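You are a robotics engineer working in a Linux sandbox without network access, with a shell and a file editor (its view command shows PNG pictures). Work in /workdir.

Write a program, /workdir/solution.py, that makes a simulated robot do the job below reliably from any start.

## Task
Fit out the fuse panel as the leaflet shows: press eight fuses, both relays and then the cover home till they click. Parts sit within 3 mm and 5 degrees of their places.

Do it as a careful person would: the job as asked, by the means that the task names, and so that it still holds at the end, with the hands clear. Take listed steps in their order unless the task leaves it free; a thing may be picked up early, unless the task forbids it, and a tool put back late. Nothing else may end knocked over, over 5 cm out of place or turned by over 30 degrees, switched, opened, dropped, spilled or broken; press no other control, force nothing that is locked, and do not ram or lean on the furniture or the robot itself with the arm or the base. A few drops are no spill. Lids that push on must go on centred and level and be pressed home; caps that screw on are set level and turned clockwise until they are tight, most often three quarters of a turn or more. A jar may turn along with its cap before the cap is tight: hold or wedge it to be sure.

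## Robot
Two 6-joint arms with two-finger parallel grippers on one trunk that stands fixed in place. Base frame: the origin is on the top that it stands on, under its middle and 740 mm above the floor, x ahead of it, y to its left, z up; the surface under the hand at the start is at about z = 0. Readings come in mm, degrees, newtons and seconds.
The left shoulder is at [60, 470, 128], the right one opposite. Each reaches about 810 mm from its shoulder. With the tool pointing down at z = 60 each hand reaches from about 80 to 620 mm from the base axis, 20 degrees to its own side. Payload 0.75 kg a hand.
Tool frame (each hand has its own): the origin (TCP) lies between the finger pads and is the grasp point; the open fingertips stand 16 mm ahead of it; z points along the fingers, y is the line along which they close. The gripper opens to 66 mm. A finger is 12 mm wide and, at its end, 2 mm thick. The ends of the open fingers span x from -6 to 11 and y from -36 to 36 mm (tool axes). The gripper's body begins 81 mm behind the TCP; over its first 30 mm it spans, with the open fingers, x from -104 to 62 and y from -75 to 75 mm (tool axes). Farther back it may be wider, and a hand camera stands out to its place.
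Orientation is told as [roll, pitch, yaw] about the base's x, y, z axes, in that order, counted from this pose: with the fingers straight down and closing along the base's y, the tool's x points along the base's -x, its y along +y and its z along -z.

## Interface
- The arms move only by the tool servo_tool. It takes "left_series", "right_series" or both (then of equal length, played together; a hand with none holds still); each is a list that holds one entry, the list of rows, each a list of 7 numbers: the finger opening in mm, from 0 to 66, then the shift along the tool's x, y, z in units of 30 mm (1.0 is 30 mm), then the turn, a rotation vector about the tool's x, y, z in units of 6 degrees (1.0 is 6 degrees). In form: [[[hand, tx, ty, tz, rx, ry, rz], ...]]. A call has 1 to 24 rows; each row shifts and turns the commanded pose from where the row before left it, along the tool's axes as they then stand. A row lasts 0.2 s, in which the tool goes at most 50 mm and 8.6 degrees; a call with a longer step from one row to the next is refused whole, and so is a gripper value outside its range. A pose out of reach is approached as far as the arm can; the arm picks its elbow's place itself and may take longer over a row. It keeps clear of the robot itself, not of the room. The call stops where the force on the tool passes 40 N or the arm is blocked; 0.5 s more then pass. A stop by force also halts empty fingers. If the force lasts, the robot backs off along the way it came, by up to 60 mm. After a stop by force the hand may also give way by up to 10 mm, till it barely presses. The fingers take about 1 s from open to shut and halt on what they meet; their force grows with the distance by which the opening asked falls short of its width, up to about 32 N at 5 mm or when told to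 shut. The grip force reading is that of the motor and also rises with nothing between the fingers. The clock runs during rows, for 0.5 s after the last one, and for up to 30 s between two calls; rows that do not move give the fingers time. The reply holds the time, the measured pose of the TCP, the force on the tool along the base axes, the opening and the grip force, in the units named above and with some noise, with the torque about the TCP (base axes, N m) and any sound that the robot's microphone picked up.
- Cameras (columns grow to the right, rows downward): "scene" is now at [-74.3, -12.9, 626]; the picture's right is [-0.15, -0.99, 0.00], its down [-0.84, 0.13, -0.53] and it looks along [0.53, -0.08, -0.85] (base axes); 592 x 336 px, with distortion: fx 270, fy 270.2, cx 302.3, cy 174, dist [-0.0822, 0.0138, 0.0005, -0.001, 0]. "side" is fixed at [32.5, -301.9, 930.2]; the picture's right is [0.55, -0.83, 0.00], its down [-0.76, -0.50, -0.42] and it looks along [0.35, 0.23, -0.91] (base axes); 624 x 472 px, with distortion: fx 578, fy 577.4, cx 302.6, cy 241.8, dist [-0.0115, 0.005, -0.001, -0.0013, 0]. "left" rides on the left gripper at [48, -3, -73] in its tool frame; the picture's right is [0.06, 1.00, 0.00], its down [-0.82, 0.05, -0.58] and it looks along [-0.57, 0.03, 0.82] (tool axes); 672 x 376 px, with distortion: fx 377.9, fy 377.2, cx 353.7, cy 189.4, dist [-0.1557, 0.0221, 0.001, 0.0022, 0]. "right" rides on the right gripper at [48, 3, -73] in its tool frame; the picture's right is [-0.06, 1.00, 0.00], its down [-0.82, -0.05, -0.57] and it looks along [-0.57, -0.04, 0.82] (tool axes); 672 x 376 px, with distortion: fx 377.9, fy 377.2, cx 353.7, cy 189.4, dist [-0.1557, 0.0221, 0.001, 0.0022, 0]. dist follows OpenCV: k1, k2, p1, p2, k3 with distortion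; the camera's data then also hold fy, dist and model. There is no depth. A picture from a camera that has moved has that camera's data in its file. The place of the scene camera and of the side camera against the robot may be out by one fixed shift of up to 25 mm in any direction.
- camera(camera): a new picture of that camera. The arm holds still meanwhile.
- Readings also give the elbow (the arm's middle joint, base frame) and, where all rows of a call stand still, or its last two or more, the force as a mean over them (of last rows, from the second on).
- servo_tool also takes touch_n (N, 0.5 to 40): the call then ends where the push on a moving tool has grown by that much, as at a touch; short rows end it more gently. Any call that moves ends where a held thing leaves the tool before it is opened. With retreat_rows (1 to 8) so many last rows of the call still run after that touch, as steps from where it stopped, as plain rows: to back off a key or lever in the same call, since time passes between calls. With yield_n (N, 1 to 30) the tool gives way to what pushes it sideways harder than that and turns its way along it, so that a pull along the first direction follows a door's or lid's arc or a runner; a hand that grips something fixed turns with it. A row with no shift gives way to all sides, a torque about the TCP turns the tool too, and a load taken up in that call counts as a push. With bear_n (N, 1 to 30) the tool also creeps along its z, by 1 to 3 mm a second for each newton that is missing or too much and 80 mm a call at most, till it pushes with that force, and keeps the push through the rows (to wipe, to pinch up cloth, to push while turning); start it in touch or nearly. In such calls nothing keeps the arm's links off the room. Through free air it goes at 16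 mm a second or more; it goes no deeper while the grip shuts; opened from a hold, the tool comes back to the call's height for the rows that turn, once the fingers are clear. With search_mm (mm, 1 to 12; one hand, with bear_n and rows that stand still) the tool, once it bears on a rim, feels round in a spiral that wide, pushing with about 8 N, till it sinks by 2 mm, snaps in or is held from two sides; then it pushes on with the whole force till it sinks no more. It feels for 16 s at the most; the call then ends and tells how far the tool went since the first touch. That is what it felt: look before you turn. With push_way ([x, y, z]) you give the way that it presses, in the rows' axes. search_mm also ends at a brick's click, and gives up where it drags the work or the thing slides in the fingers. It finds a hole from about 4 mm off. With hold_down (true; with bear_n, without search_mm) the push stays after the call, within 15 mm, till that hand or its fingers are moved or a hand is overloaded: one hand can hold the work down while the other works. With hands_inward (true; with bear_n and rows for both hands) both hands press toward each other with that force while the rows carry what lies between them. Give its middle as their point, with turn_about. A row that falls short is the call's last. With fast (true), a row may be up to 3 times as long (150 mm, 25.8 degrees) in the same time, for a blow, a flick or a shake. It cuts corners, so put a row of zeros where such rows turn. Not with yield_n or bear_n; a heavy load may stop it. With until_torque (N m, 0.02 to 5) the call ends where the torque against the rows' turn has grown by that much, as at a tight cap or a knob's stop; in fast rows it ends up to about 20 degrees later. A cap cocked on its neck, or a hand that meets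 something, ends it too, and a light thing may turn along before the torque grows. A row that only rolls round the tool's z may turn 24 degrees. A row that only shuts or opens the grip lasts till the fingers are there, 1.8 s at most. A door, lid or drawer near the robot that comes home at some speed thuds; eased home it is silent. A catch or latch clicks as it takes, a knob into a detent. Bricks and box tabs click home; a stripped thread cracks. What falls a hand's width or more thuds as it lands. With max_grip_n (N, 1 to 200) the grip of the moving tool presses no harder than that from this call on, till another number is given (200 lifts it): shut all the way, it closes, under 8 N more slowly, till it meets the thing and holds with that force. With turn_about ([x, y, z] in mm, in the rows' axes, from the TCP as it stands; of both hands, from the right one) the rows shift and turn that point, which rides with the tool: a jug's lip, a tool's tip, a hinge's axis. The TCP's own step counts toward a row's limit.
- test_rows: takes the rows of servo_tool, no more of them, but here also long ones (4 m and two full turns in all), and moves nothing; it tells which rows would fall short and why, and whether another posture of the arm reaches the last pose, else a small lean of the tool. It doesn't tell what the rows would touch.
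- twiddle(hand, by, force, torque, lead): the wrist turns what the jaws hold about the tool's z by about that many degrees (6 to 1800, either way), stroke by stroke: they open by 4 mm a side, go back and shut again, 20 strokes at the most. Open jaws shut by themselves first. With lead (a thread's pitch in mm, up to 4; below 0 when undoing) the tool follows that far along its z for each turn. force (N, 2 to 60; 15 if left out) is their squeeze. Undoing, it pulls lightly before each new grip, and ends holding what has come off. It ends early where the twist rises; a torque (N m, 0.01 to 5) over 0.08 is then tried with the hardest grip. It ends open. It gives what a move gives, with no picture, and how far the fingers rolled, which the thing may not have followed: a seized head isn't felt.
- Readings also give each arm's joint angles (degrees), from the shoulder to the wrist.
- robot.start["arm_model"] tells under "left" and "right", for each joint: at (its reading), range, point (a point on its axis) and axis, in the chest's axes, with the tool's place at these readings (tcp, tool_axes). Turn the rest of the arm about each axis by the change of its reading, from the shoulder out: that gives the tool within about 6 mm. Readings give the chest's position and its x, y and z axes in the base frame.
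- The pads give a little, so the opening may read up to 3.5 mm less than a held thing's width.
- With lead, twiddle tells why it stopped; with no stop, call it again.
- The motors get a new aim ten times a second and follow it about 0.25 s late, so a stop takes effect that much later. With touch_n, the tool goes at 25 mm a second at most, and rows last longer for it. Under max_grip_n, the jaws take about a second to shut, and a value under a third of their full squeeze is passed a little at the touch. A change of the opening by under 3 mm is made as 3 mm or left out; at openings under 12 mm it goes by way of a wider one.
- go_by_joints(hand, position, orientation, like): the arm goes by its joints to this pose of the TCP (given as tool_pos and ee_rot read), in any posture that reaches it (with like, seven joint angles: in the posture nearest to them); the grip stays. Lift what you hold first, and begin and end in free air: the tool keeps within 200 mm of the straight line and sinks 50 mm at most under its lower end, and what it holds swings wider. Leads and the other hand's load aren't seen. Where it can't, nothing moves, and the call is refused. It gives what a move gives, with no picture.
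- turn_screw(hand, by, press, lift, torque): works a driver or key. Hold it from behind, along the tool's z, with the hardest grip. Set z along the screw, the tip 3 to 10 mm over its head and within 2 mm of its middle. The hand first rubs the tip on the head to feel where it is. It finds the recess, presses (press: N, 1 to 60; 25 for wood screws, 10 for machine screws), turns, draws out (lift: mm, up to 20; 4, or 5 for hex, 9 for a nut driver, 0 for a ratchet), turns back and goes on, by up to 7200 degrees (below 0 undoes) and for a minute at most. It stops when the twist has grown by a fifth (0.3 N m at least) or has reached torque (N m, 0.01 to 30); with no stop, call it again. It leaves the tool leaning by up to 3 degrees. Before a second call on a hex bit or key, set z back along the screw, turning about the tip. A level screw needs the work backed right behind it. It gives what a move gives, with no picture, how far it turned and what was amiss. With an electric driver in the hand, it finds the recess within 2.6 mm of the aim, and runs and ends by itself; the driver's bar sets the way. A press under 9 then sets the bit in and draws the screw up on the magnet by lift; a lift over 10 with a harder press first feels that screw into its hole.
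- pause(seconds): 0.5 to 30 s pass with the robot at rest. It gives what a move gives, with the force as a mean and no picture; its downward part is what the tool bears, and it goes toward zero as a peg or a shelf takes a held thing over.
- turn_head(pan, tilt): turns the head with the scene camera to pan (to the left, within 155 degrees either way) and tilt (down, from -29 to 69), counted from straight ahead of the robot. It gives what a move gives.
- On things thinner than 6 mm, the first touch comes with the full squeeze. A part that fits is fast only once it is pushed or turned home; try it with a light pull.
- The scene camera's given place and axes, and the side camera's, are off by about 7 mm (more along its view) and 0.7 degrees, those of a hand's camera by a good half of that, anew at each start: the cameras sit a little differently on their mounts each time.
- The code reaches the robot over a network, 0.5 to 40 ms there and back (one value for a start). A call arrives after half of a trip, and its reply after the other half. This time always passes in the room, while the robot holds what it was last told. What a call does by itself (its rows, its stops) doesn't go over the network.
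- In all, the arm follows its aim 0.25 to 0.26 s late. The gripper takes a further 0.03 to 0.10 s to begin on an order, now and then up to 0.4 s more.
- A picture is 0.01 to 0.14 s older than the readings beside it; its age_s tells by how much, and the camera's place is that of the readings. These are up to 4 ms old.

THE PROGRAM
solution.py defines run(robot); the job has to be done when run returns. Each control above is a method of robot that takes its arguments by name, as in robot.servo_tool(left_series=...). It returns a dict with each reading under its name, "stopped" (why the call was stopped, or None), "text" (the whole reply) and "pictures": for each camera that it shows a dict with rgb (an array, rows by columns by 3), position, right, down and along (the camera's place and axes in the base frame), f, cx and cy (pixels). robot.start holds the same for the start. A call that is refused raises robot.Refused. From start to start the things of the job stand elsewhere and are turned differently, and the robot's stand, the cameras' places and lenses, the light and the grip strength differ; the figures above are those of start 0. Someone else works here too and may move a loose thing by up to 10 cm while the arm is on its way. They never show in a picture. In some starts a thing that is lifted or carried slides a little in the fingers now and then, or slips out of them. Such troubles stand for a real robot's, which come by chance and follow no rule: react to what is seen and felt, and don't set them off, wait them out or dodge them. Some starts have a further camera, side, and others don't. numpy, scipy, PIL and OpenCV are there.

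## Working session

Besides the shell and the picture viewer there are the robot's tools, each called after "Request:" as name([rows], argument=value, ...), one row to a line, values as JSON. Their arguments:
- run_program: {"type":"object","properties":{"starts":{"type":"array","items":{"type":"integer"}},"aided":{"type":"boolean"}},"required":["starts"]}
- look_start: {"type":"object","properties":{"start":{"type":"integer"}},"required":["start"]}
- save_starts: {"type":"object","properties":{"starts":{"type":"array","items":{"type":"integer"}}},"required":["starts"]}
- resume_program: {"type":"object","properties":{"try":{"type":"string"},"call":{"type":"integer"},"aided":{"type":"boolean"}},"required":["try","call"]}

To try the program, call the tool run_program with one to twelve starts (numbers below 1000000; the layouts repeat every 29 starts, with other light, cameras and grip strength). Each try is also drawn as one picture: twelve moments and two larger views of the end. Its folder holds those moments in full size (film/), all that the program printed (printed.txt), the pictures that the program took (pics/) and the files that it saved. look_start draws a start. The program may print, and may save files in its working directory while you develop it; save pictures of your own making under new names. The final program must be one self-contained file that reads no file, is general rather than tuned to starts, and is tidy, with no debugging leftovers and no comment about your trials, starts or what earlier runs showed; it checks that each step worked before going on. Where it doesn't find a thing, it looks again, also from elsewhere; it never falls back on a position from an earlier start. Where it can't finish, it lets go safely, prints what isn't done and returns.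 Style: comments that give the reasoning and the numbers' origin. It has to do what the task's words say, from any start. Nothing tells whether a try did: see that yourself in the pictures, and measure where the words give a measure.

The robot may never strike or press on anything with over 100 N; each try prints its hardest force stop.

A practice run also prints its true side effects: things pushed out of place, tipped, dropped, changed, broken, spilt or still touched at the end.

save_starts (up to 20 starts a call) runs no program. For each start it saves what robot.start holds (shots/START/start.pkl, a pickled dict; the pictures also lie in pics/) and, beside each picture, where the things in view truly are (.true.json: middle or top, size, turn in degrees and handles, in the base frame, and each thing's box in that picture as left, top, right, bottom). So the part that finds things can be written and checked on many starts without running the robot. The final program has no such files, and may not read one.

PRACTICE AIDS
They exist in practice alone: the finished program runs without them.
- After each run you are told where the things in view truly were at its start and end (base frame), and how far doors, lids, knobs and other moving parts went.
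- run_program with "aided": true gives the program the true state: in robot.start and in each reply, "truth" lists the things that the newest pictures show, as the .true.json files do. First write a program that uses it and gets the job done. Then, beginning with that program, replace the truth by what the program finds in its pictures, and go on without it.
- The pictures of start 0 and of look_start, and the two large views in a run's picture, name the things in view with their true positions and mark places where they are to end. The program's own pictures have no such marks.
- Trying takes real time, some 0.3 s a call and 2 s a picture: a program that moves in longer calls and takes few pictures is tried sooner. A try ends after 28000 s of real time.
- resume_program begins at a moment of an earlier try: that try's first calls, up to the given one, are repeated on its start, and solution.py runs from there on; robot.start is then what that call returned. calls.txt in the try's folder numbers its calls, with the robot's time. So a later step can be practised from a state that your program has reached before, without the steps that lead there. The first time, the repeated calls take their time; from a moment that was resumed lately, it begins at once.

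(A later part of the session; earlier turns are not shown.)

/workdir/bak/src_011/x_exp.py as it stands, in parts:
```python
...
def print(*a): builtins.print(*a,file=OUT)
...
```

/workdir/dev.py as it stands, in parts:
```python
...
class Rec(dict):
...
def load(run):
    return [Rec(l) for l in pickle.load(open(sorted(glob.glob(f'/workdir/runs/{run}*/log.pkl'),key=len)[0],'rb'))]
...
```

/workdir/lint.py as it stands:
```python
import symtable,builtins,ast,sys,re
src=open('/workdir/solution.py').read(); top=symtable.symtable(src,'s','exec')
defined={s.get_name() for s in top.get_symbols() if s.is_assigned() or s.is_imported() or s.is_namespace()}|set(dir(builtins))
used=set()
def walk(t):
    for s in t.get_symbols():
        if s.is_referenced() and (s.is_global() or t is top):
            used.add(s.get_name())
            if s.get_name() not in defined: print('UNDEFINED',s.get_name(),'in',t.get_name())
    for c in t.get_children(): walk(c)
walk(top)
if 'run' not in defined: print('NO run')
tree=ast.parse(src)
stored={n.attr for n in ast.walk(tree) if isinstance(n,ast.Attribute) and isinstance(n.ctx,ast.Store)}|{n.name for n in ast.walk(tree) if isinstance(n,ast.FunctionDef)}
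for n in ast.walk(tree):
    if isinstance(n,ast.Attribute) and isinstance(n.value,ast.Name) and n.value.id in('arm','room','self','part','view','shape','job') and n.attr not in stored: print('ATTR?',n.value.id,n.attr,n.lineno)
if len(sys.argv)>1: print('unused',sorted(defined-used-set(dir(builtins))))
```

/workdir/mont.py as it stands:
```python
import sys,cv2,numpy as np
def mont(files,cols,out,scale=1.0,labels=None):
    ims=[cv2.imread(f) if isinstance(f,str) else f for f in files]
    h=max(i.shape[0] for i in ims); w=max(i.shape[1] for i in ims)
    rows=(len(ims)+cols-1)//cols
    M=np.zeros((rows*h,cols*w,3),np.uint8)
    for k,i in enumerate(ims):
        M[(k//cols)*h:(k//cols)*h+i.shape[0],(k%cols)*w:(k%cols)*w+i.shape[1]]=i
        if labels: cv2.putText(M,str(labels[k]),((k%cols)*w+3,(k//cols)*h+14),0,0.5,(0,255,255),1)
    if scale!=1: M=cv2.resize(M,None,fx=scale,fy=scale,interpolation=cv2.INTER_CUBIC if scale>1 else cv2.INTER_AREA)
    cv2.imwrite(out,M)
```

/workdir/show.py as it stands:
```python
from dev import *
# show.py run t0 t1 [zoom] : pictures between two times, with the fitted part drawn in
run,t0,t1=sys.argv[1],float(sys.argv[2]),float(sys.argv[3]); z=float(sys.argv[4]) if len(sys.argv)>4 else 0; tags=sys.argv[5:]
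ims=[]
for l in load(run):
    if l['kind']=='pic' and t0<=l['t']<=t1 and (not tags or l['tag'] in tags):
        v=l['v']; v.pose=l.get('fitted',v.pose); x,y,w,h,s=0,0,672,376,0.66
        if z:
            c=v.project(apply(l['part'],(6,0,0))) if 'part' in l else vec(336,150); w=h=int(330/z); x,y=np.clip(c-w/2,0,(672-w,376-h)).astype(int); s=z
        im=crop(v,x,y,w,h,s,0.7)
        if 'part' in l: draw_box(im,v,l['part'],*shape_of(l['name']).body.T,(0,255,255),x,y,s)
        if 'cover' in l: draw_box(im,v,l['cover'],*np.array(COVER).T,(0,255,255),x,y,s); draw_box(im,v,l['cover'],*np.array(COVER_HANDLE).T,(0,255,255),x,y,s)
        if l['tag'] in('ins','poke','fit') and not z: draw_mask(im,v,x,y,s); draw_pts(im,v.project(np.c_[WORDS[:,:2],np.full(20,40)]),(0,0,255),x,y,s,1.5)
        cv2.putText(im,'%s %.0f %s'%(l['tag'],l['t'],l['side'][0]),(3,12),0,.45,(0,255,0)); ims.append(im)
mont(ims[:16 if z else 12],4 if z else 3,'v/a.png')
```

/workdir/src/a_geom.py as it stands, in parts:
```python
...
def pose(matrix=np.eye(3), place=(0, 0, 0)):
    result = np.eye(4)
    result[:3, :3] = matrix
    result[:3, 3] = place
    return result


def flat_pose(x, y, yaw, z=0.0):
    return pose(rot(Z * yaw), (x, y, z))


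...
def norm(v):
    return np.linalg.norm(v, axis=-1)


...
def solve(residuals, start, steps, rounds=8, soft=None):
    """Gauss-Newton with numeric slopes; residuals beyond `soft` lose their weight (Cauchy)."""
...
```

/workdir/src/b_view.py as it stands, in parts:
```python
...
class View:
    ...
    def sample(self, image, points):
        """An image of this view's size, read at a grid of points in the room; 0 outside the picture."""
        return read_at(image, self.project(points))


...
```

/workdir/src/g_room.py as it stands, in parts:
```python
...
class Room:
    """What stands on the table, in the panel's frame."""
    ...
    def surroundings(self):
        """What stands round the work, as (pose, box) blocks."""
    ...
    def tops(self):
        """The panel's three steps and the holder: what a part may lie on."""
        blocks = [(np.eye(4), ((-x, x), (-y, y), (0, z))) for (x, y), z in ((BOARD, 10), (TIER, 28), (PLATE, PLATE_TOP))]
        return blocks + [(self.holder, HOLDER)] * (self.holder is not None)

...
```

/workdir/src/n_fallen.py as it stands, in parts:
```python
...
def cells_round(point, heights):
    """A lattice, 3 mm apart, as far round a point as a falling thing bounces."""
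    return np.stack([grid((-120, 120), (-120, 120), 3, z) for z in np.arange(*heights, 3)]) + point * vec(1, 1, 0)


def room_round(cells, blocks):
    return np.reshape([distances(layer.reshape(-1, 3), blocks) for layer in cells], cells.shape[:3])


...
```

Request:
run_program(starts=[123,126,116,118], aided=true)

```text
start 123: the program ran to its end; ended at 2730 s after 1946 calls; force stops 0; side effects: none; picture: runs/034_start123/film.png
truly, at the start (base frame, mm): red blade fuse middle [463.0, -244.0, 3.0], turned -133.0 degrees; blue blade fuse middle [271.0, 8.0, 3.0], turned -105.0 degrees; orange blade fuse middle [650.0, -319.0, 3.0], turned -42.0 degrees; green blade fuse middle [190.0, -141.0, 3.0], turned 44.0 degrees; brown blade fuse middle [235.0, -91.0, 3.0], turned 59.0 degrees; yellow blade fuse middle [439.0, -438.0, 3.0], turned 97.0 degrees; red blade fuse middle [233.0, -165.0, 3.0], turned 60.0 degrees; blue blade fuse middle [289.0, -406.0, 3.0], turned -94.0 degrees; relay middle [441.0, 37.0, 8.0], turned 8.0 degrees; relay middle [379.0, -429.0, 8.0], turned -127.0 degrees; clear panel cover middle [304.0, 91.0, 28.0], turned -177.0 degrees; purple blade fuse middle [335.0, -289.0, 18.0], turned -90.0 degrees; white blade fuse middle [263.0, -331.0, 18.0], turned -90.0 degrees; fuse holder middle [355.0, -310.0, 9.0], turned -90.0 degrees; mill paddle middle [325.0, 275.0, 62.0], turned -90.0 degrees; brass crank nut middle [410.0, 240.0, 16.0], turned -90.0 degrees
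truly, at the end (base frame, mm): red blade fuse middle [463.0, -244.0, 3.0], turned -133.0 degrees; blue blade fuse middle [271.0, 8.0, 3.0], turned -105.0 degrees; orange blade fuse middle [650.0, -319.0, 3.0], turned -42.0 degrees; green blade fuse middle [385.0, -137.0, 40.0], turned -90.0 degrees; brown blade fuse middle [237.0, -91.0, 3.0], turned 58.0 degrees; yellow blade fuse middle [439.0, -438.0, 3.0], turned 97.0 degrees; red blade fuse middle [208.0, -177.0, 3.0], turned 59.0 degrees; blue blade fuse middle [289.0, -406.0, 3.0], turned -94.0 degrees; relay middle [338.0, -178.0, 47.0], turned 90.0 degrees; relay middle [379.0, -429.0, 8.0], turned -127.0 degrees; clear panel cover middle [270.0, -137.0, 55.0], turned 109.0 degrees; food mill bowl middle [377.0, 515.0, 66.0], turned -90.0 degrees; small pumpkin roll middle [265.0, -570.0, 37.0], turned -90.0 degrees; white blade fuse middle [263.0, -331.0, 18.0], turned -90.0 degrees; sugared slate board middle [265.0, -570.0, 4.0], turned -90.0 degrees; mill paddle middle [325.0, 275.0, 62.0], turned -90.0 degrees
Setback: the part has slid in the fingers
Setback: stopped in row 1 (right hand): the held thing left the tool; the commanded pose is now the measured one
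Setback: the part stands in its socket but has not clicked
Setback: the cover is no longer there
Setback: test drop
Setback: test drop
Setback: the cover is no longer there
Setback: no cover is to be seen
Setback: no cover is to be seen
Setback: no cover is to be seen
Setback: no cover is to be seen
Setback: no cover is to be seen
Setback: no cover is to be seen
Setback: no cover is to be seen
Setback: no cover is to be seen
Not done: the cover
VERDICT [('orange', 30.0, 6, None), ('blue', 30.0, 39, None), ('red', 30.0, 72, None), ('blue', -17.0, -27, None), ('red', -17.0, 6, None), ('yellow', -17.0, 39, None), ('brown', -17.0, 72, None), ('relay', 30.0, -68, None), ('clear', 0, 0, None)] [1. 1.]

start 126: the program ran to its end; ended at 808 s after 599 calls; force stops 0; side effects: none; picture: runs/034_start126/film.png
truly, at the start (base frame, mm): red blade fuse middle [239.0, -131.0, 3.0], turned -118.0 degrees; blue blade fuse middle [271.0, -9.0, 3.0], turned -105.0 degrees; orange blade fuse middle [228.0, -13.0, 3.0], turned -174.0 degrees; green blade fuse middle [166.0, -27.0, 3.0], turned -123.0 degrees; brown blade fuse middle [478.0, 86.0, 3.0], turned 46.0 degrees; yellow blade fuse middle [367.0, -193.0, 3.0], turned -47.0 degrees; red blade fuse middle [329.0, -358.0, 3.0], turned -118.0 degrees; blue blade fuse middle [207.0, -218.0, 3.0], turned 133.0 degrees; relay middle [442.0, -46.0, 8.0], turned 2.0 degrees; relay middle [127.0, -80.0, 8.0], turned 151.0 degrees; clear panel cover middle [345.0, 152.0, 28.0], turned -175.0 degrees; purple blade fuse middle [335.0, -239.0, 18.0], turned -90.0 degrees; fuse holder middle [355.0, -260.0, 9.0], turned -90.0 degrees; white blade fuse middle [263.0, -281.0, 18.0], turned -90.0 degrees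; brass crank nut middle [410.0, 290.0, 16.0], turned -90.0 degrees; mill paddle middle [325.0, 325.0, 62.0], turned -90.0 degrees
truly, at the end (base frame, mm): red blade fuse middle [239.0, -131.0, 3.0], turned -118.0 degrees; blue blade fuse middle [271.0, -9.0, 3.0], turned -105.0 degrees; orange blade fuse middle [228.0, -13.0, 3.0], turned -174.0 degrees; green blade fuse middle [385.0, -87.0, 40.0], turned 90.0 degrees; brown blade fuse middle [478.0, 86.0, 3.0], turned 46.0 degrees; yellow blade fuse middle [367.0, -193.0, 3.0], turned -47.0 degrees; red blade fuse middle [329.0, -358.0, 3.0], turned -118.0 degrees; blue blade fuse middle [207.0, -218.0, 3.0], turned 133.0 degrees; relay middle [442.0, -46.0, 8.0], turned 2.0 degrees; relay middle [338.0, -128.0, 46.0], turned 90.0 degrees; clear panel cover middle [355.0, -60.0, 58.0], turned -90.0 degrees; food mill bowl middle [377.0, 565.0, 66.0], turned -90.0 degrees; small pumpkin roll middle [265.0, -520.0, 37.0], turned -90.0 degrees; sugared slate board middle [265.0, -520.0, 4.0], turned -90.0 degrees; mill paddle middle [325.0, 325.0, 62.0], turned -90.0 degrees; bearing sleeve middle [410.0, 360.0, 32.0], turned -90.0 degrees
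Setback: test drop
Setback: stopped in row 5 (left hand): the held thing left the tool; the commanded pose is now the measured one
Setback: stopped in row 1 (left hand): the held thing left the tool; the commanded pose is now the measured one
Setback: the cover is no longer there
Setback: test drop
VERDICT [('orange', 30.0, 6, None), ('blue', 30.0, 39, None), ('red', 30.0, 72, None), ('blue', -17.0, -27, None), ('red', -17.0, 6, None), ('yellow', -17.0, 39, None), ('brown', -17.0, 72, None), ('relay', 30.0, -68, None)] [0. 0.]

start 116: the program ran to its end; ended at 867 s after 678 calls; force stops 0; side effects: none; picture: runs/034_start116/film.png
truly, at the start (base frame, mm): red blade fuse middle [502.0, -231.0, 3.0], turned 7.0 degrees; blue blade fuse middle [508.0, -133.0, 3.0], turned -170.0 degrees; orange blade fuse middle [227.0, -77.0, 3.0], turned -130.0 degrees; green blade fuse middle [230.0, -282.0, 3.0], turned -165.0 degrees; brown blade fuse middle [500.0, -178.0, 3.0], turned 31.0 degrees; yellow blade fuse middle [459.0, -3.0, 3.0], turned 70.0 degrees; red blade fuse middle [422.0, -291.0, 3.0], turned -20.0 degrees; blue blade fuse middle [167.0, -112.0, 3.0], turned 20.0 degrees; relay middle [383.0, -322.0, 8.0], turned -3.0 degrees; relay middle [283.0, -143.0, 12.0], turned -1.0 degrees; clear panel cover middle [281.0, 196.0, 28.0], turned -156.0 degrees; purple blade fuse middle [335.0, -189.0, 18.0], turned -90.0 degrees; white blade fuse middle [263.0, -231.0, 18.0], turned -90.0 degrees; fuse holder middle [355.0, -210.0, 9.0], turned -90.0 degrees; small pumpkin roll middle [265.0, -470.0, 37.0], turned -90.0 degrees; leaflet middle [629.0, -10.0, 133.0], turned -90.0 degrees
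truly, at the end (base frame, mm): red blade fuse middle [502.0, -231.0, 3.0], turned 7.0 degrees; blue blade fuse middle [508.0, -133.0, 3.0], turned -170.0 degrees; orange blade fuse middle [227.0, -77.0, 3.0], turned -130.0 degrees; green blade fuse middle [385.0, -37.0, 41.0], turned 90.0 degrees; brown blade fuse middle [500.0, -178.0, 3.0], turned 31.0 degrees; yellow blade fuse middle [459.0, -3.0, 3.0], turned 70.0 degrees; red blade fuse middle [422.0, -291.0, 3.0], turned -20.0 degrees; blue blade fuse middle [167.0, -112.0, 3.0], turned 20.0 degrees; relay middle [338.0, -78.0, 46.0], turned 90.0 degrees; relay middle [278.0, -151.0, 8.0], turned -2.0 degrees; clear panel cover middle [355.0, -10.0, 58.0], turned 90.0 degrees; small pumpkin roll middle [265.0, -470.0, 37.0], turned -90.0 degrees; mill paddle middle [325.0, 375.0, 62.0], turned -90.0 degrees; food mill bowl middle [377.0, 615.0, 66.0], turned -90.0 degrees; sugared slate board middle [265.0, -470.0, 4.0], turned -90.0 degrees; bearing sleeve middle [410.0, 410.0, 32.0], turned -90.0 degrees
Setback: the part has slid in the fingers
Setback: the part stands in its socket but has not clicked
Setback: test drop
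Setback: test drop
Setback: test drop
Setback: test drop
VERDICT [('orange', 30.0, 6, None), ('blue', 30.0, 39, None), ('red', 30.0, 72, None), ('blue', -17.0, -27, None), ('red', -17.0, 6, None), ('yellow', -17.0, 39, None), ('brown', -17.0, 72, None), ('relay', 30.0, -68, None)] [1. 2.]

start 118: the program ran to its end; ended at 772 s after 572 calls; force stops 0; side effects: none; picture: runs/034_start118/film.png
truly, at the start (base frame, mm): red blade fuse middle [453.0, -386.0, 3.0], turned -159.0 degrees; blue blade fuse middle [179.0, -230.0, 3.0], turned 2.0 degrees; orange blade fuse middle [481.0, -15.0, 3.0], turned -98.0 degrees; green blade fuse middle [505.0, -215.0, 3.0], turned -141.0 degrees; brown blade fuse middle [406.0, -385.0, 3.0], turned 39.0 degrees; yellow blade fuse middle [235.0, -49.0, 3.0], turned -126.0 degrees; red blade fuse middle [182.0, -114.0, 3.0], turned 172.0 degrees; blue blade fuse middle [490.0, -165.0, 3.0], turned -169.0 degrees; relay middle [480.0, -109.0, 8.0], turned -129.0 degrees; relay middle [124.0, -68.0, 8.0], turned 63.0 degrees; clear panel cover middle [277.0, 150.0, 28.0], turned -1.0 degrees; white blade fuse middle [263.0, -281.0, 18.0], turned -90.0 degrees; purple blade fuse middle [335.0, -239.0, 18.0], turned -90.0 degrees; fuse holder middle [355.0, -260.0, 9.0], turned -90.0 degrees; brass crank nut middle [410.0, 290.0, 16.0], turned -90.0 degrees; leaflet middle [629.0, -60.0, 133.0], turned -90.0 degrees
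truly, at the end (base frame, mm): red blade fuse middle [453.0, -386.0, 3.0], turned -159.0 degrees; blue blade fuse middle [179.0, -230.0, 3.0], turned 2.0 degrees; orange blade fuse middle [481.0, -15.0, 3.0], turned -98.0 degrees; green blade fuse middle [385.0, -87.0, 40.0], turned 90.0 degrees; brown blade fuse middle [406.0, -385.0, 3.0], turned 39.0 degrees; yellow blade fuse middle [228.0, -52.0, 3.0], turned -124.0 degrees; red blade fuse middle [182.0, -114.0, 3.0], turned 172.0 degrees; blue blade fuse middle [490.0, -165.0, 3.0], turned -169.0 degrees; relay middle [480.0, -109.0, 8.0], turned -129.0 degrees; relay middle [338.0, -128.0, 46.0], turned 90.0 degrees; clear panel cover middle [355.0, -60.0, 58.0], turned -91.0 degrees; small pumpkin roll middle [265.0, -520.0, 37.0], turned -90.0 degrees; food mill bowl middle [377.0, 565.0, 66.0], turned -90.0 degrees; sugared slate board middle [265.0, -520.0, 4.0], turned -90.0 degrees; mill paddle middle [325.0, 325.0, 62.0], turned -90.0 degrees; bearing sleeve middle [410.0, 360.0, 32.0], turned -90.0 degrees
Setback: the part stands in its socket but has not clicked
Setback: test drop
Setback: stopped in row 1 (left hand): the held thing left the tool; the commanded pose is now the measured one
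Setback: test drop
Setback: test drop
VERDICT [('orange', 30.0, 6, None), ('blue', 30.0, 39, None), ('red', 30.0, 72, None), ('blue', -17.0, -27, None), ('red', -17.0, 6, None), ('yellow', -17.0, 39, None), ('brown', -17.0, 72, None), ('relay', 30.0, -68, None)] [0. 0.]
```

```bash
cd /workdir; for s in 123 126 116 118; do echo == $s; grep -v ' true ' runs/034_start$s/out.txt | sed -n '/ review/,$p' | grep 'fallen\|DROP\|SETBACK\|search\|sunk\|  cover \[\|MISS\|RESULT' | cut -c1-150 | head -32; done
```

```text
== 123
736 SETBACK the cover is no longer there
757 search [-48.63 201.06   0.  ] 130 3
769   cover [ -1.38 245.39] 179.65368943675654 1.0
786   sunk [-0.5   0.79 -1.11] [-2.3  5.7  0.8]
791 DROP cover [  8.05 215.74  37.57]
794 SETBACK test drop
838   fallen 154 [  6.78 210.9   46.44] [  4.57 211.01  48.06] [ -2.24  -0.08 179.52] [0.6  0.58 0.59 0.84 0.86 0.73 0.43]
851   sunk [-0.26 -0.39 -0.22] [-4.   7.1  1.4]
865 DROP cover [-51.14   7.91  70.86]
868 SETBACK test drop
888 search [-50.01   6.64 128.86] 130 3
892   cover [-92.95 -31.95] 108.90509135283892 0.3333333333333333
896 SETBACK the cover is no longer there
939   fallen 344 [-158.44 -132.53  106.46] [-158.71 -135.6   105.06] [ 2.35  7.16 81.54] [0.48 0.25 0.   0.   0.23 0.   0.  ]
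945 search [-92.95 -31.95   0.  ] 130 2
1017 search [0. 0. 0.] 900 15
1099 search [0. 0. 0.] 900 19
1109   cover [-92.18 -29.32] 110.17198446512057 0.11764705882352941
1112 SETBACK no cover is to be seen
1124 search [-92.95 -31.95   0.  ] 130 3
1162   fallen 217 [-159.93 -136.86  107.78] [-162.62 -138.18  109.91] [-3.36 -3.78 71.36] [0.26 0.33 0.   0.03 0.27 0.   0.  ]
1226 search [0. 0. 0.] 900 13
1237   cover [-91.36 -31.54] 108.30931514315735 0.13095238095238096
1324 search [0. 0. 0.] 900 19
1334   cover [-91.99 -30.8 ] 109.23479900939411 0.13095238095238096
1337 SETBACK no cover is to be seen
1379   fallen 223 [-159.48 -136.79  108.38] [-163.8  -140.95  112.02] [-10.44  -4.34  71.02] [0.27 0.   0.   0.3  0.25 0.   0.  ]
1386 search [-92.95 -31.95   0.  ] 130 2
1460 search [0. 0. 0.] 900 15
1551 search [0. 0. 0.] 900 19
1565 SETBACK no cover is to be seen
1576 search [-92.95 -31.95   0.  ] 130 3
== 126
477   sunk [ 0.2   0.31 -0.56] [ 1.3 -0.7  3.3]
481 DROP cover [-12.41 183.01  34.12]
484 SETBACK test drop
505 search [-13.29 181.54  93.74] 130 3
516   cover [-12.48 190.06] 5.208134593211719 0.925
524   sunk [-0.01 -0.15 -0.11] [ 2.3 -1.1  3.3]
528 SETBACK stopped in row 5 (left hand): the held thing left the tool; the commanded pose is now the measured one
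564   fallen 178 [-24.79 206.47  45.86] [-25.87 205.84  47.35] [  -3.6     0.42 -167.22] [0.85 0.76 1.   1.   0.96 0.81 0.71]
583   sunk [-0.59  0.79 -1.17] [ 4.2 -7.  -1.5]
586 SETBACK stopped in row 1 (left hand): the held thing left the tool; the commanded pose is now the measured one
609 search [-24.08 210.05  75.98] 130 2
637   fallen 165 [-27.1  207.92  44.82] [-28.47 206.9   47.02] [  -3.33    0.44 -168.52] [0.87 0.8  0.74 0.99 0.87 0.77 0.64]
644 SETBACK the cover is no longer there
681   fallen 172 [-86.33 200.66  44.13] [-86.78 199.5   46.66] [  -5.47    0.53 -168.82] [0.69 0.85 1.   0.99 1.   0.76 0.35]
691   sunk [ 0.3  -0.49  0.2 ] [ 2.  -5.  -1.6]
704 DROP cover [-34.18  54.36  70.25]
707 SETBACK test drop
728 search [-36.65  55.09 128.55] 130 3
765   fallen 177 [-48.26  61.4   74.73] [-48.85  60.2   75.  ] [-17.56   9.26  93.38] [0.76 0.79 0.51 0.61 0.14 0.82 0.61]
774   sunk [ 0.2   0.14 -1.27] [-2.3 -6.4 -1.1]
804 RESULT cover
== 116
550   sunk [ 0.12  0.25 -0.64] [0.1 0.7 2.6]
554 DROP cover [-62.39 168.59  35.55]
557 SETBACK test drop
581 search [-60.08 167.77  93.14] 130 4
591   cover [-70.22 173.63] 26.716740370808367 0.48333333333333334
603   sunk [ 0.44 -0.81 -0.99] [ 4.2 -6.   0.2]
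610 DROP cover [ 1.98  4.8  64.59]
613 SETBACK test drop
664   fallen 195 [-4.69  7.93 83.92] [-4.01  7.36 86.19] [-0.29  2.43 73.34] [0.58 0.59 0.48 0.09 0.42 0.86 0.54]
675   sunk [-0.29 -0.18 -0.27] [0.2 1.6 0.1]
680 DROP cover [-48.13  47.5   81.46]
683 SETBACK test drop
696 search [-50.86  44.15 126.33] 130 3
706   cover [-71.47  68.43] 65.9273783395267 0.18446601941747573
748   fallen 117 [-75.3   68.79  61.56] [-73.35  71.18  62.56] [-10.85  -0.3   64.43] [0.38 0.27 0.32 0.15 0.46 0.56 1.  ]
763   sunk [-0.02 -0.31  1.84] [-2.   2.6 10. ]
770 DROP cover [-19.1  -33.18  53.85]
773 SETBACK test drop
819   fallen 213 [-34.88 -40.22  77.3 ] [-33.36 -40.11  79.11] [-14.23 -11.07  82.94] [0.91 0.76 0.16 0.11 0.18 0.58 0.72]
829   sunk [ 0.11  0.26 -0.86] [0.3 1.  3.3]
862 RESULT cover
== 118
463   sunk [-0.35  0.21  0.28] [-1.9  5.6  0.9]
468 DROP cover [-93.68 163.25  37.92]
471 SETBACK test drop
498 search [-93.84 163.27  96.58] 130 3
508   cover [-87.65 179.39] 178.53544326920556 0.48333333333333334
525   sunk [ 0.06 -0.07 -0.45] [-1.4 -1.1  3.4]
528 SETBACK stopped in row 1 (left hand): the held thing left the tool; the commanded pose is now the measured one
570   fallen 132 [-86.28 189.65  45.32] [-86.05 189.35  47.  ] [ -6.82  -0.11 174.34] [0.93 1.   0.92 0.29 0.32 0.79 0.38]
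585   sunk [ 0.33 -0.08  0.36] [ 3.1 -8.2  3.1]
599 DROP cover [-47.87  -6.8   80.06]
602 SETBACK test drop
621 search [-48.    -9.67 137.34] 130 3
657   fallen 141 [-74.3  -28.31  64.83] [-73.37 -31.27  67.  ] [-17.89  -1.6  107.77] [0.66 0.87 0.49 0.48 0.32 1.   0.54]
666   sunk [-0.17 -0.21  0.42] [-0.1  1.5  3.3]
677 DROP cover [  1.82 -35.78  73.96]
680 SETBACK test drop
726   fallen 201 [-17.04 -72.76  78.79] [-17.79 -72.43  81.79] [-7.95 -6.25 87.25] [0.77 0.68 0.43 0.35 0.41 0.44 0.94]
735   sunk [-0.02  0.03 -0.39] [-0.5 -1.3  2.6]
768 RESULT cover
```

```bash
cd /workdir && python3 show.py 034_start123 890 940; grep lump runs/034*/out.txt | cut -c6-90 | head -30
```

```text
034_start116/out.txt:664   lump 0.82343835 [-3.8  16.53 84.  ]
034_start116/out.txt:748   lump 0.7260534 [-74.86  68.15  60.  ]
034_start116/out.txt:819   lump 0.77610457 [-34.81 -49.76  75.  ]
034_start118/out.txt:570   lump 0.8108431 [-82.67 190.08  45.  ]
034_start118/out.txt:657   lump 0.74338096 [-75.   -21.67  63.  ]
034_start118/out.txt:726   lump 0.8214146 [-16.71 -84.47  78.  ]
034_start123/out.txt:838   lump 0.82531905 [ 14.1  212.36  45.  ]
034_start123/out.txt:939   lump 0.7248164 [-158.95 -136.95  108.  ]
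034_start123/out.txt:1162   lump 0.72275424 [-161.95 -142.95  108.  ]
034_start123/out.txt:1379   lump 0.7238177 [-158.95 -139.95  108.  ]
034_start123/out.txt:1616   lump 0.7256191 [-158.95 -139.95  108.  ]
034_start123/out.txt:1839   lump 0.72039956 [-158.95 -130.95  108.  ]
034_start123/out.txt:2079   lump 0.7181054 [-161.95 -148.95  111.  ]
034_start123/out.txt:2290   lump 0.715908 [-161.95 -142.95  108.  ]
034_start123/out.txt:2543   lump 0.7125775 [-158.95 -139.95  108.  ]
034_start126/out.txt:564   lump 0.7932649 [-16.3  208.84  45.  ]
034_start126/out.txt:637   lump 0.79313475 [-21.08 210.05  45.  ]
034_start126/out.txt:681   lump 0.78193796 [-97.02 198.61  45.  ]
034_start126/out.txt:765   lump 0.7990141 [-51.65  70.09  72.  ]
```

View /workdir/v/a.png

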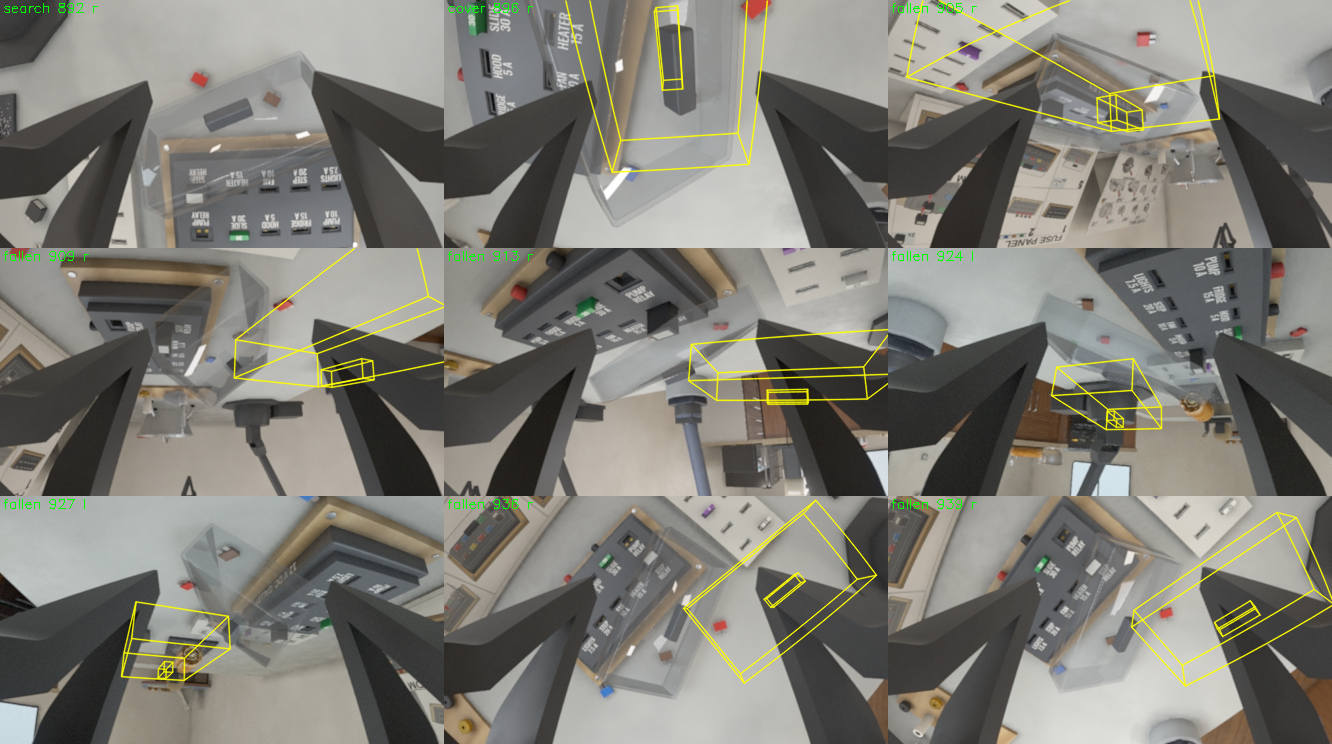

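```bash
cd /workdir && cat > t_fc.py <<'E'
from dev import *
import os
PY={0:-10,3:-10,6:-10,7:-110,11:-110,25:-110,27:-110,13:-160}
if not os.path.exists('/tmp/fc.pkl'):
    C=[]
    for d in sorted(glob.glob('runs/020*')+glob.glob('runs/034*')+['runs/025_start45','runs/033_start123','runs/033_start126']):
        L=[l for l in load(d[5:]) if l['kind']=='pic']; groups=[]; prev=None
        for l in L:
            if l['tag']=='fallen':
                if prev is None or prev['tag']!='fallen' or np.abs(prev.get('cover',0)-l.get('cover',0)).max()>0: groups.append([])
                groups[-1].append(l)
            prev=l
        for g in groups[:4]:
            if 'cover' in g[0] and len(g)>=5: C.append((d[5:],[dict(l) for l in g]))
    pickle.dump(C,open('/tmp/fc.pkl','wb'))
C=pickle.load(open('/tmp/fc.pkl','rb'))
def aim_of(views):
    A=sum(np.eye(3)-np.outer(v.pose[:3,2],v.pose[:3,2]) for v in views[:5]); b=sum((np.eye(3)-np.outer(v.pose[:3,2],v.pose[:3,2]))@v.pose[:3,3] for v in views[:5]); return np.linalg.solve(A,b)
for run,g in C:
    views=[Rec(l)['v'] for l in g]; room=Room(flat_pose(355,PY.get(int(run.split('start')[1])%29,-60),0)); room.holder=flat_pose(0,-200,0); room.leaflet=flat_pose(177,0,0)
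    point=aim_of(views); cells=cells_round(point,(30,125)); allowed=room_round(cells,room.tops()+room.surroundings())>26
    sheet=np.vstack(cells); out=[]
    for level,unseen in ((0.53,None),(0.53,0.4),(0.62,0.4),(0.62,0.2)):
        dark=sum(v.sample(np.clip(2.5-2*v.tone.mean(2)/level,0,1)*v.clear,sheet) for v in views); seen=sum(v.sample(v.clear,sheet) for v in views); n=len(views)
        s=dark/(seen+1) if unseen is None else (dark+unseen*(n-seen))/n
        s=ndimage.gaussian_filter(s.reshape(allowed.shape)*allowed,1); lab,_=ndimage.label(s>=0.85*s.max()); bar=cells[lab==lab.flat[s.argmax()]]
        rest=s*(norm(cells-bar.mean(0))>40)
        out.append('%.2f/%.2f %4d %s'%(s.max(),rest.max(),len(bar),bar.mean(0).round().astype(int)))
    print(run,round(g[0]['t']),len(views),*out,sep=' | ')
E
python3 t_fc.py
```

```text
020_start1 | 547 | 5 | 0.80/0.64  119 [-28  75  75] | 0.96/0.66  119 [-28  75  75] | 0.98/0.79  204 [-28  77  75] | 0.98/0.79  204 [-28  77  75]
020_start1 | 608 | 5 | 0.80/0.66  179 [-1 -7 85] | 0.97/0.72  179 [-1 -7 85] | 0.98/0.87  276 [-1 -6 86] | 0.98/0.87  276 [-1 -6 86]
020_start1 | 672 | 5 | 0.80/0.68  209 [19 29 86] | 0.96/0.78  209 [19 29 86] | 0.99/0.87  359 [18 29 86] | 0.99/0.87  359 [18 29 86]
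020_start25 | 428 | 5 | 0.77/0.63  156 [-37   0  77] | 0.92/0.71  156 [-37   0  77] | 0.98/0.76  214 [-37   1  77] | 0.98/0.73  214 [-37   1  77]
020_start25 | 492 | 5 | 0.72/0.64  241 [-98   1  64] | 0.86/0.68  241 [-98   1  64] | 0.94/0.72  339 [-97   2  64] | 0.94/0.72  339 [-97   2  64]
020_start25 | 553 | 5 | 0.73/0.66  113 [ 12 -48  84] | 0.88/0.73  113 [ 12 -48  84] | 0.96/0.80  182 [ 11 -48  85] | 0.96/0.80  182 [ 11 -48  85]
020_start5 | 470 | 5 | 0.78/0.75  188 [-82 -14  67] | 0.94/0.76  188 [-82 -14  67] | 0.98/0.81  327 [-83 -16  67] | 0.98/0.81  327 [-83 -16  67]
020_start5 | 534 | 5 | 0.76/0.71  148 [-67 -36  73] | 0.92/0.81  148 [-67 -36  73] | 0.97/0.91  277 [-66 -34  73] | 0.97/0.91  277 [-66 -34  73]
020_start5 | 599 | 5 | 0.72/0.64  133 [-99  19  63] | 0.86/0.74  133 [-99  19  63] | 0.95/0.87  256 [-97  20  64] | 0.95/0.87  255 [-97  20  64]
020_start6 | 493 | 5 | 0.81/0.79  215 [26 70 79] | 0.98/0.87  215 [26 70 79] | 0.99/0.93  316 [25 70 79] | 0.99/0.93  316 [25 70 79]
020_start6 | 549 | 5 | 0.75/0.67  158 [-80 -28  62] | 0.91/0.75  158 [-80 -28  62] | 0.95/0.83  225 [-80 -27  63] | 0.95/0.83  225 [-80 -27  63]
020_start6 | 608 | 5 | 0.71/0.68  186 [-59  15  81] | 0.86/0.71  186 [-59  15  81] | 0.94/0.83  251 [-58  13  82] | 0.94/0.83  251 [-58  13  82]
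025_start45 | 1423 | 5 | 0.80/0.70  605 [-19 233  42] | 0.96/0.82  605 [-19 233  42] | 1.00/0.93  919 [-19 233  43] | 1.00/0.93  919 [-19 233  43]
033_start123 | 1249 | 5 | 0.83/0.80  768 [-112  227   42] | 1.00/0.92  718 [-111  225   43] | 1.00/0.95  976 [-111  225   43] | 1.00/0.96  933 [-110  224   44]
033_start123 | 1290 | 5 | 0.82/0.80 1549 [-220  320   73] | 0.98/0.96  707 [-210  310   71] | 0.99/0.98  808 [-210  309   72] | 0.99/0.98  504 [-209  296   75]
033_start126 | 1260 | 5 | 0.83/0.76  729 [-10 223  43] | 1.00/0.91  729 [-10 223  43] | 1.00/0.95 1149 [-10 224  44] | 1.00/0.95 1149 [-10 224  44]
033_start126 | 1296 | 5 | 0.83/0.77  731 [ -8 223  43] | 1.00/0.92  731 [ -8 223  43] | 1.00/0.95 1152 [ -8 224  44] | 1.00/0.95 1152 [ -8 224  44]
033_start126 | 1334 | 5 | 0.83/0.75  743 [ -9 224  43] | 1.00/0.90  743 [ -9 224  43] | 1.00/0.96 1156 [ -8 225  44] | 1.00/0.96 1156 [ -8 225  44]
033_start126 | 1371 | 5 | 0.83/0.78  746 [-12 227  43] | 1.00/0.94  746 [-12 227  43] | 1.00/0.96 1171 [-11 228  43] | 1.00/0.96 1171 [-11 228  43]
034_start116 | 627 | 7 | 0.82/0.67  200 [-5  8 84] | 0.94/0.69  200 [-5  8 84] | 0.98/0.80  358 [-4  8 84] | 0.98/0.80  358 [-4  8 84]
034_start116 | 718 | 7 | 0.74/0.66  120 [-75  70  62] | 0.84/0.65  120 [-75  70  62] | 0.94/0.78  178 [-75  70  63] | 0.94/0.78  178 [-75  70  63]
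034_start116 | 787 | 7 | 0.78/0.75  213 [-35 -40  77] | 0.89/0.76  213 [-35 -40  77] | 0.96/0.79  327 [-35 -40  78] | 0.96/0.75  327 [-35 -40  78]
034_start118 | 546 | 7 | 0.81/0.60  136 [-86 190  45] | 0.93/0.60  136 [-86 190  45] | 0.98/0.68  191 [-87 190  46] | 0.98/0.61  191 [-87 190  46]
034_start118 | 624 | 7 | 0.74/0.56  152 [-74 -29  65] | 0.85/0.64  152 [-74 -29  65] | 0.94/0.77  244 [-74 -29  66] | 0.94/0.77  244 [-74 -29  66]
034_start118 | 692 | 7 | 0.82/0.68  207 [-17 -73  79] | 0.94/0.73  207 [-17 -73  79] | 0.99/0.85  317 [-17 -73  79] | 0.99/0.85  317 [-17 -73  79]
034_start123 | 812 | 7 | 0.83/0.71  156 [  6 211  47] | 0.95/0.70  156 [  6 211  47] | 0.98/0.71  186 [  7 211  47] | 0.98/0.71  186 [  7 211  47]
034_start123 | 905 | 7 | 0.73/0.70  295 [-158 -131  106] | 0.80/0.73  186 [-97 -32  68] | 0.93/0.78  285 [-97 -31  69] | 0.93/0.78  285 [-97 -31  69]
034_start123 | 1128 | 7 | 0.72/0.69  200 [-159 -135  108] | 0.79/0.65  180 [-97 -33  68] | 0.93/0.72  269 [-97 -31  69] | 0.93/0.72  269 [-97 -31  69]
034_start123 | 1344 | 7 | 0.72/0.69  177 [-158 -134  108] | 0.79/0.66  169 [-97 -33  68] | 0.91/0.73  299 [-97 -31  69] | 0.91/0.73  299 [-97 -31  69]
034_start126 | 543 | 7 | 0.79/0.61  174 [-25 206  46] | 0.91/0.70  174 [-25 206  46] | 0.98/0.71  219 [-25 206  46] | 0.98/0.71  219 [-25 206  46]
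034_start126 | 616 | 7 | 0.79/0.73  168 [-27 208  45] | 0.90/0.68  168 [-27 208  45] | 0.97/0.72  218 [-27 208  46] | 0.97/0.72  218 [-27 208  46]
034_start126 | 660 | 7 | 0.78/0.74  175 [-86 201  44] | 0.89/0.65  175 [-86 201  44] | 0.97/0.70  209 [-86 200  45] | 0.97/0.70  209 [-86 200  45]
034_start126 | 732 | 7 | 0.79/0.57  183 [-48  61  75] | 0.91/0.65  183 [-48  61  75] | 0.98/0.82  298 [-47  60  76] | 0.98/0.82  298 [-47  60  76]
```

```bash
cd /workdir && ls src bak | head -80 && wc -l src/*.py && cat build.sh
```

```text
bak:
solution_025.py
src_011
src_012
src_013
src_017
src_018
src_019
src_023
src_028
src_031

src:
a_geom.py
b_view.py
c_panel.py
d_chain.py
e_arm.py
f_outline.py
g_room.py
h_plan.py
i_ready.py
j_parts.py
k_locate.py
l_fixtures.py
m_survey.py
n_choose.py
n_fallen.py
o_handle.py
p_cover.py
q_job.py
x_drop.py
x_exp.py
x_log.py
x_m1.py
x_m2.py
x_m3.py
x_rel.py
    87 src/a_geom.py
    61 src/b_view.py
   103 src/c_panel.py
    52 src/d_chain.py
   248 src/e_arm.py
    77 src/f_outline.py
   179 src/g_room.py
   177 src/h_plan.py
    44 src/i_ready.py
   108 src/j_parts.py
    91 src/k_locate.py
    72 src/l_fixtures.py
   142 src/m_survey.py
    78 src/n_choose.py
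    92 src/n_fallen.py
   298 src/o_handle.py
    77 src/p_cover.py
   210 src/q_job.py
    26 src/x_drop.py
    36 src/x_exp.py
    70 src/x_log.py
     4 src/x_m1.py
     4 src/x_m2.py
    28 src/x_m3.py
    16 src/x_rel.py
  2380 total
#!/bin/bash
# build.sh [x_*.py ...] : debug build;  build.sh final : tidy build
cd /workdir
if [ "$1" = final ]; then cat src/[a-v]_*.py | sed '/#D$/d' > solution.py
else cat src/[a-v]_*.py $(for f in "$@"; do echo src/$f; done) > solution.py; fi
python3 -m py_compile solution.py; python3 lint.py
```

```bash
cd /workdir && cat src/n_fallen.py
```

```text
# ---------------------------------------------------------------- dark things that have fallen on the dark panel

def views_from_round(arms, room, target):
    """Five pictures of a point from 17 degrees over the level, from sides as unlike as may be."""
    options = [(arm, hand) for arm in arms for hand in vantages(arm, room, target, 280, (-38,))
               if not hidden((hand @ inv(arm.tips))[:3, 3], target[None], room.surroundings())[0]]
    if len(options) < 5:
        return []
    ways = np.array([(hand @ inv(arm.tips))[:3, 2] for arm, hand in options])
    chosen, views = [0], []
    while len(chosen) < 5:
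        chosen.append((ways @ ways[chosen].T).max(1).argmin())
    for arm, hand in (options[k] for k in sorted(chosen)):
        park_others(arms, arm, room)
        views.append(look_from(arm, room, hand))
    return views


def cells_round(point, heights):
    """A lattice, 3 mm apart, as far round a point as a falling thing bounces."""
    return np.stack([grid((-120, 120), (-120, 120), 3, z) for z in np.arange(*heights, 3)]) + point * vec(1, 1, 0)


def room_round(cells, blocks):
    return np.reshape([distances(layer.reshape(-1, 3), blocks) for layer in cells], cells.shape[:3])


def darkest_lump(views, cells, allowed, level):
    """The lump of allowed cells that is most surely darker than `level` (the table is 1) from every side."""
    sheet = np.vstack(cells)
    dark = sum(view.sample(np.clip(2.5 - 2 * view.tone.mean(2) / level, 0, 1) * view.clear, sheet) for view in views)
    seen = sum(view.sample(view.clear, sheet) for view in views)
    score = ndimage.gaussian_filter((dark / (seen + 1)).reshape(allowed.shape) * allowed, 1)
    labels, _ = ndimage.label(score >= 0.85 * score.max())
    dbg('  lump', score.max(), cells.reshape(-1, 3)[score.argmax()])  #D
    return cells[labels == labels.flat[score.argmax()]]


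def find_fallen_cover(arms, room, point):
    """The pose of a cover near that point, which may lie askew on other things; None if it is not there.

    From above its handle is as dark as the panel. But nothing else that high up is dark from every side.
    """
    TAG[0] = 'fallen'  #D
    views = views_from_round(arms, room, vec(*point[:2], 75))
    if not views:
        return None
    steep = []  # at the table's side the low views all go much the same way, and cannot tell how far off it is
    for _ in range(2):
        steep += filter(None, [close_look(arms, room, vec(*point[:2], HANDLE_TOP), 320, steep)])
    views += steep
    cells = cells_round(point, (30, 125))
    bar = darkest_lump(views, cells, room_round(cells, room.tops() + room.surroundings()) > 26, 0.53)  # over the relays
    along = np.linalg.eigh(np.cov(bar[:, :2].T, bias=True))[1][:, 1]
    rough = flat_pose(*bar.mean(0)[:2], np.arctan2(along[1], along[0]), bar.mean(0)[2])
    middle = np.mean(COVER_HANDLE, axis=1)
    layers = [(view, darkness(view), 0.05, [corners_of(COVER_HANDLE) - middle]) for view in views]
    found, shares = fit_outline(layers, rough, np.repeat((5, 15 * DEG), 3), (10, 7, 4, 3, 3))
    dbg('  fallen', len(bar), rough[:3, 3], found[:3, 3], Rotation.from_matrix(found[:3, :3]).as_euler('xyz', degrees=True), np.round(shares, 2))  #D
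    found = found @ pose(place=-middle)
    for l in [l for l in LOG if l['kind'] == 'pic'][-len(views):]: l['cover'] = found  #D
    if np.mean(sorted(shares)[-5:]) < 0.3 or len(bar) > 450:  # the handle fills 260 cells
        return None
    on_table = found[2, 3] < 4 and found[2, 2] > np.cos(5 * DEG)
    return flat_pose(*found[:2, 3], yaw_of(found)) if on_table else found


def find_fallen_relay(arms, room, point):
    """A relay on the plate or on the holder near that point, found by its black sides; None if there is none."""
    TAG[0] = 'fallen'  #D
    cells = cells_round(point, (22, 70))
    over = [(p, (x, y, (z[1] + 4, z[1] + 25))) for p, (x, y, z) in room.tops()[2:]]
    allowed = (room_round(cells, over) < 2) & (room_round(cells, room.props()) > 4)
    views = views_from_round(arms, room, cells[allowed].mean(0)) if allowed.any() else []
    for view in views:  # a seated relay is just as black
        view.clear *= ~painted(view, [(part.pose, part.shape.body) for part in room.parts if part.home], 2)
    for _ in range(2 if views else 0):
        middle = darkest_lump(views, cells, allowed, 0.27).mean(0)
        found = examine(arms, room, "relay", middle, room.top_under(middle * vec(0.9, 0.95, 1)))
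        if found and all(norm(found.middle - part.middle) > 10 for part in room.parts):
            return found
        allowed &= norm(cells - middle) > 12
    return None



def search_fallen(arms, room, name, point):
    if name == "cover":
        room.cover = find_fallen_cover(arms, room, point)
    if name == "relay":
        room.parts += filter(None, [find_fallen_relay(arms, room, point)])
```

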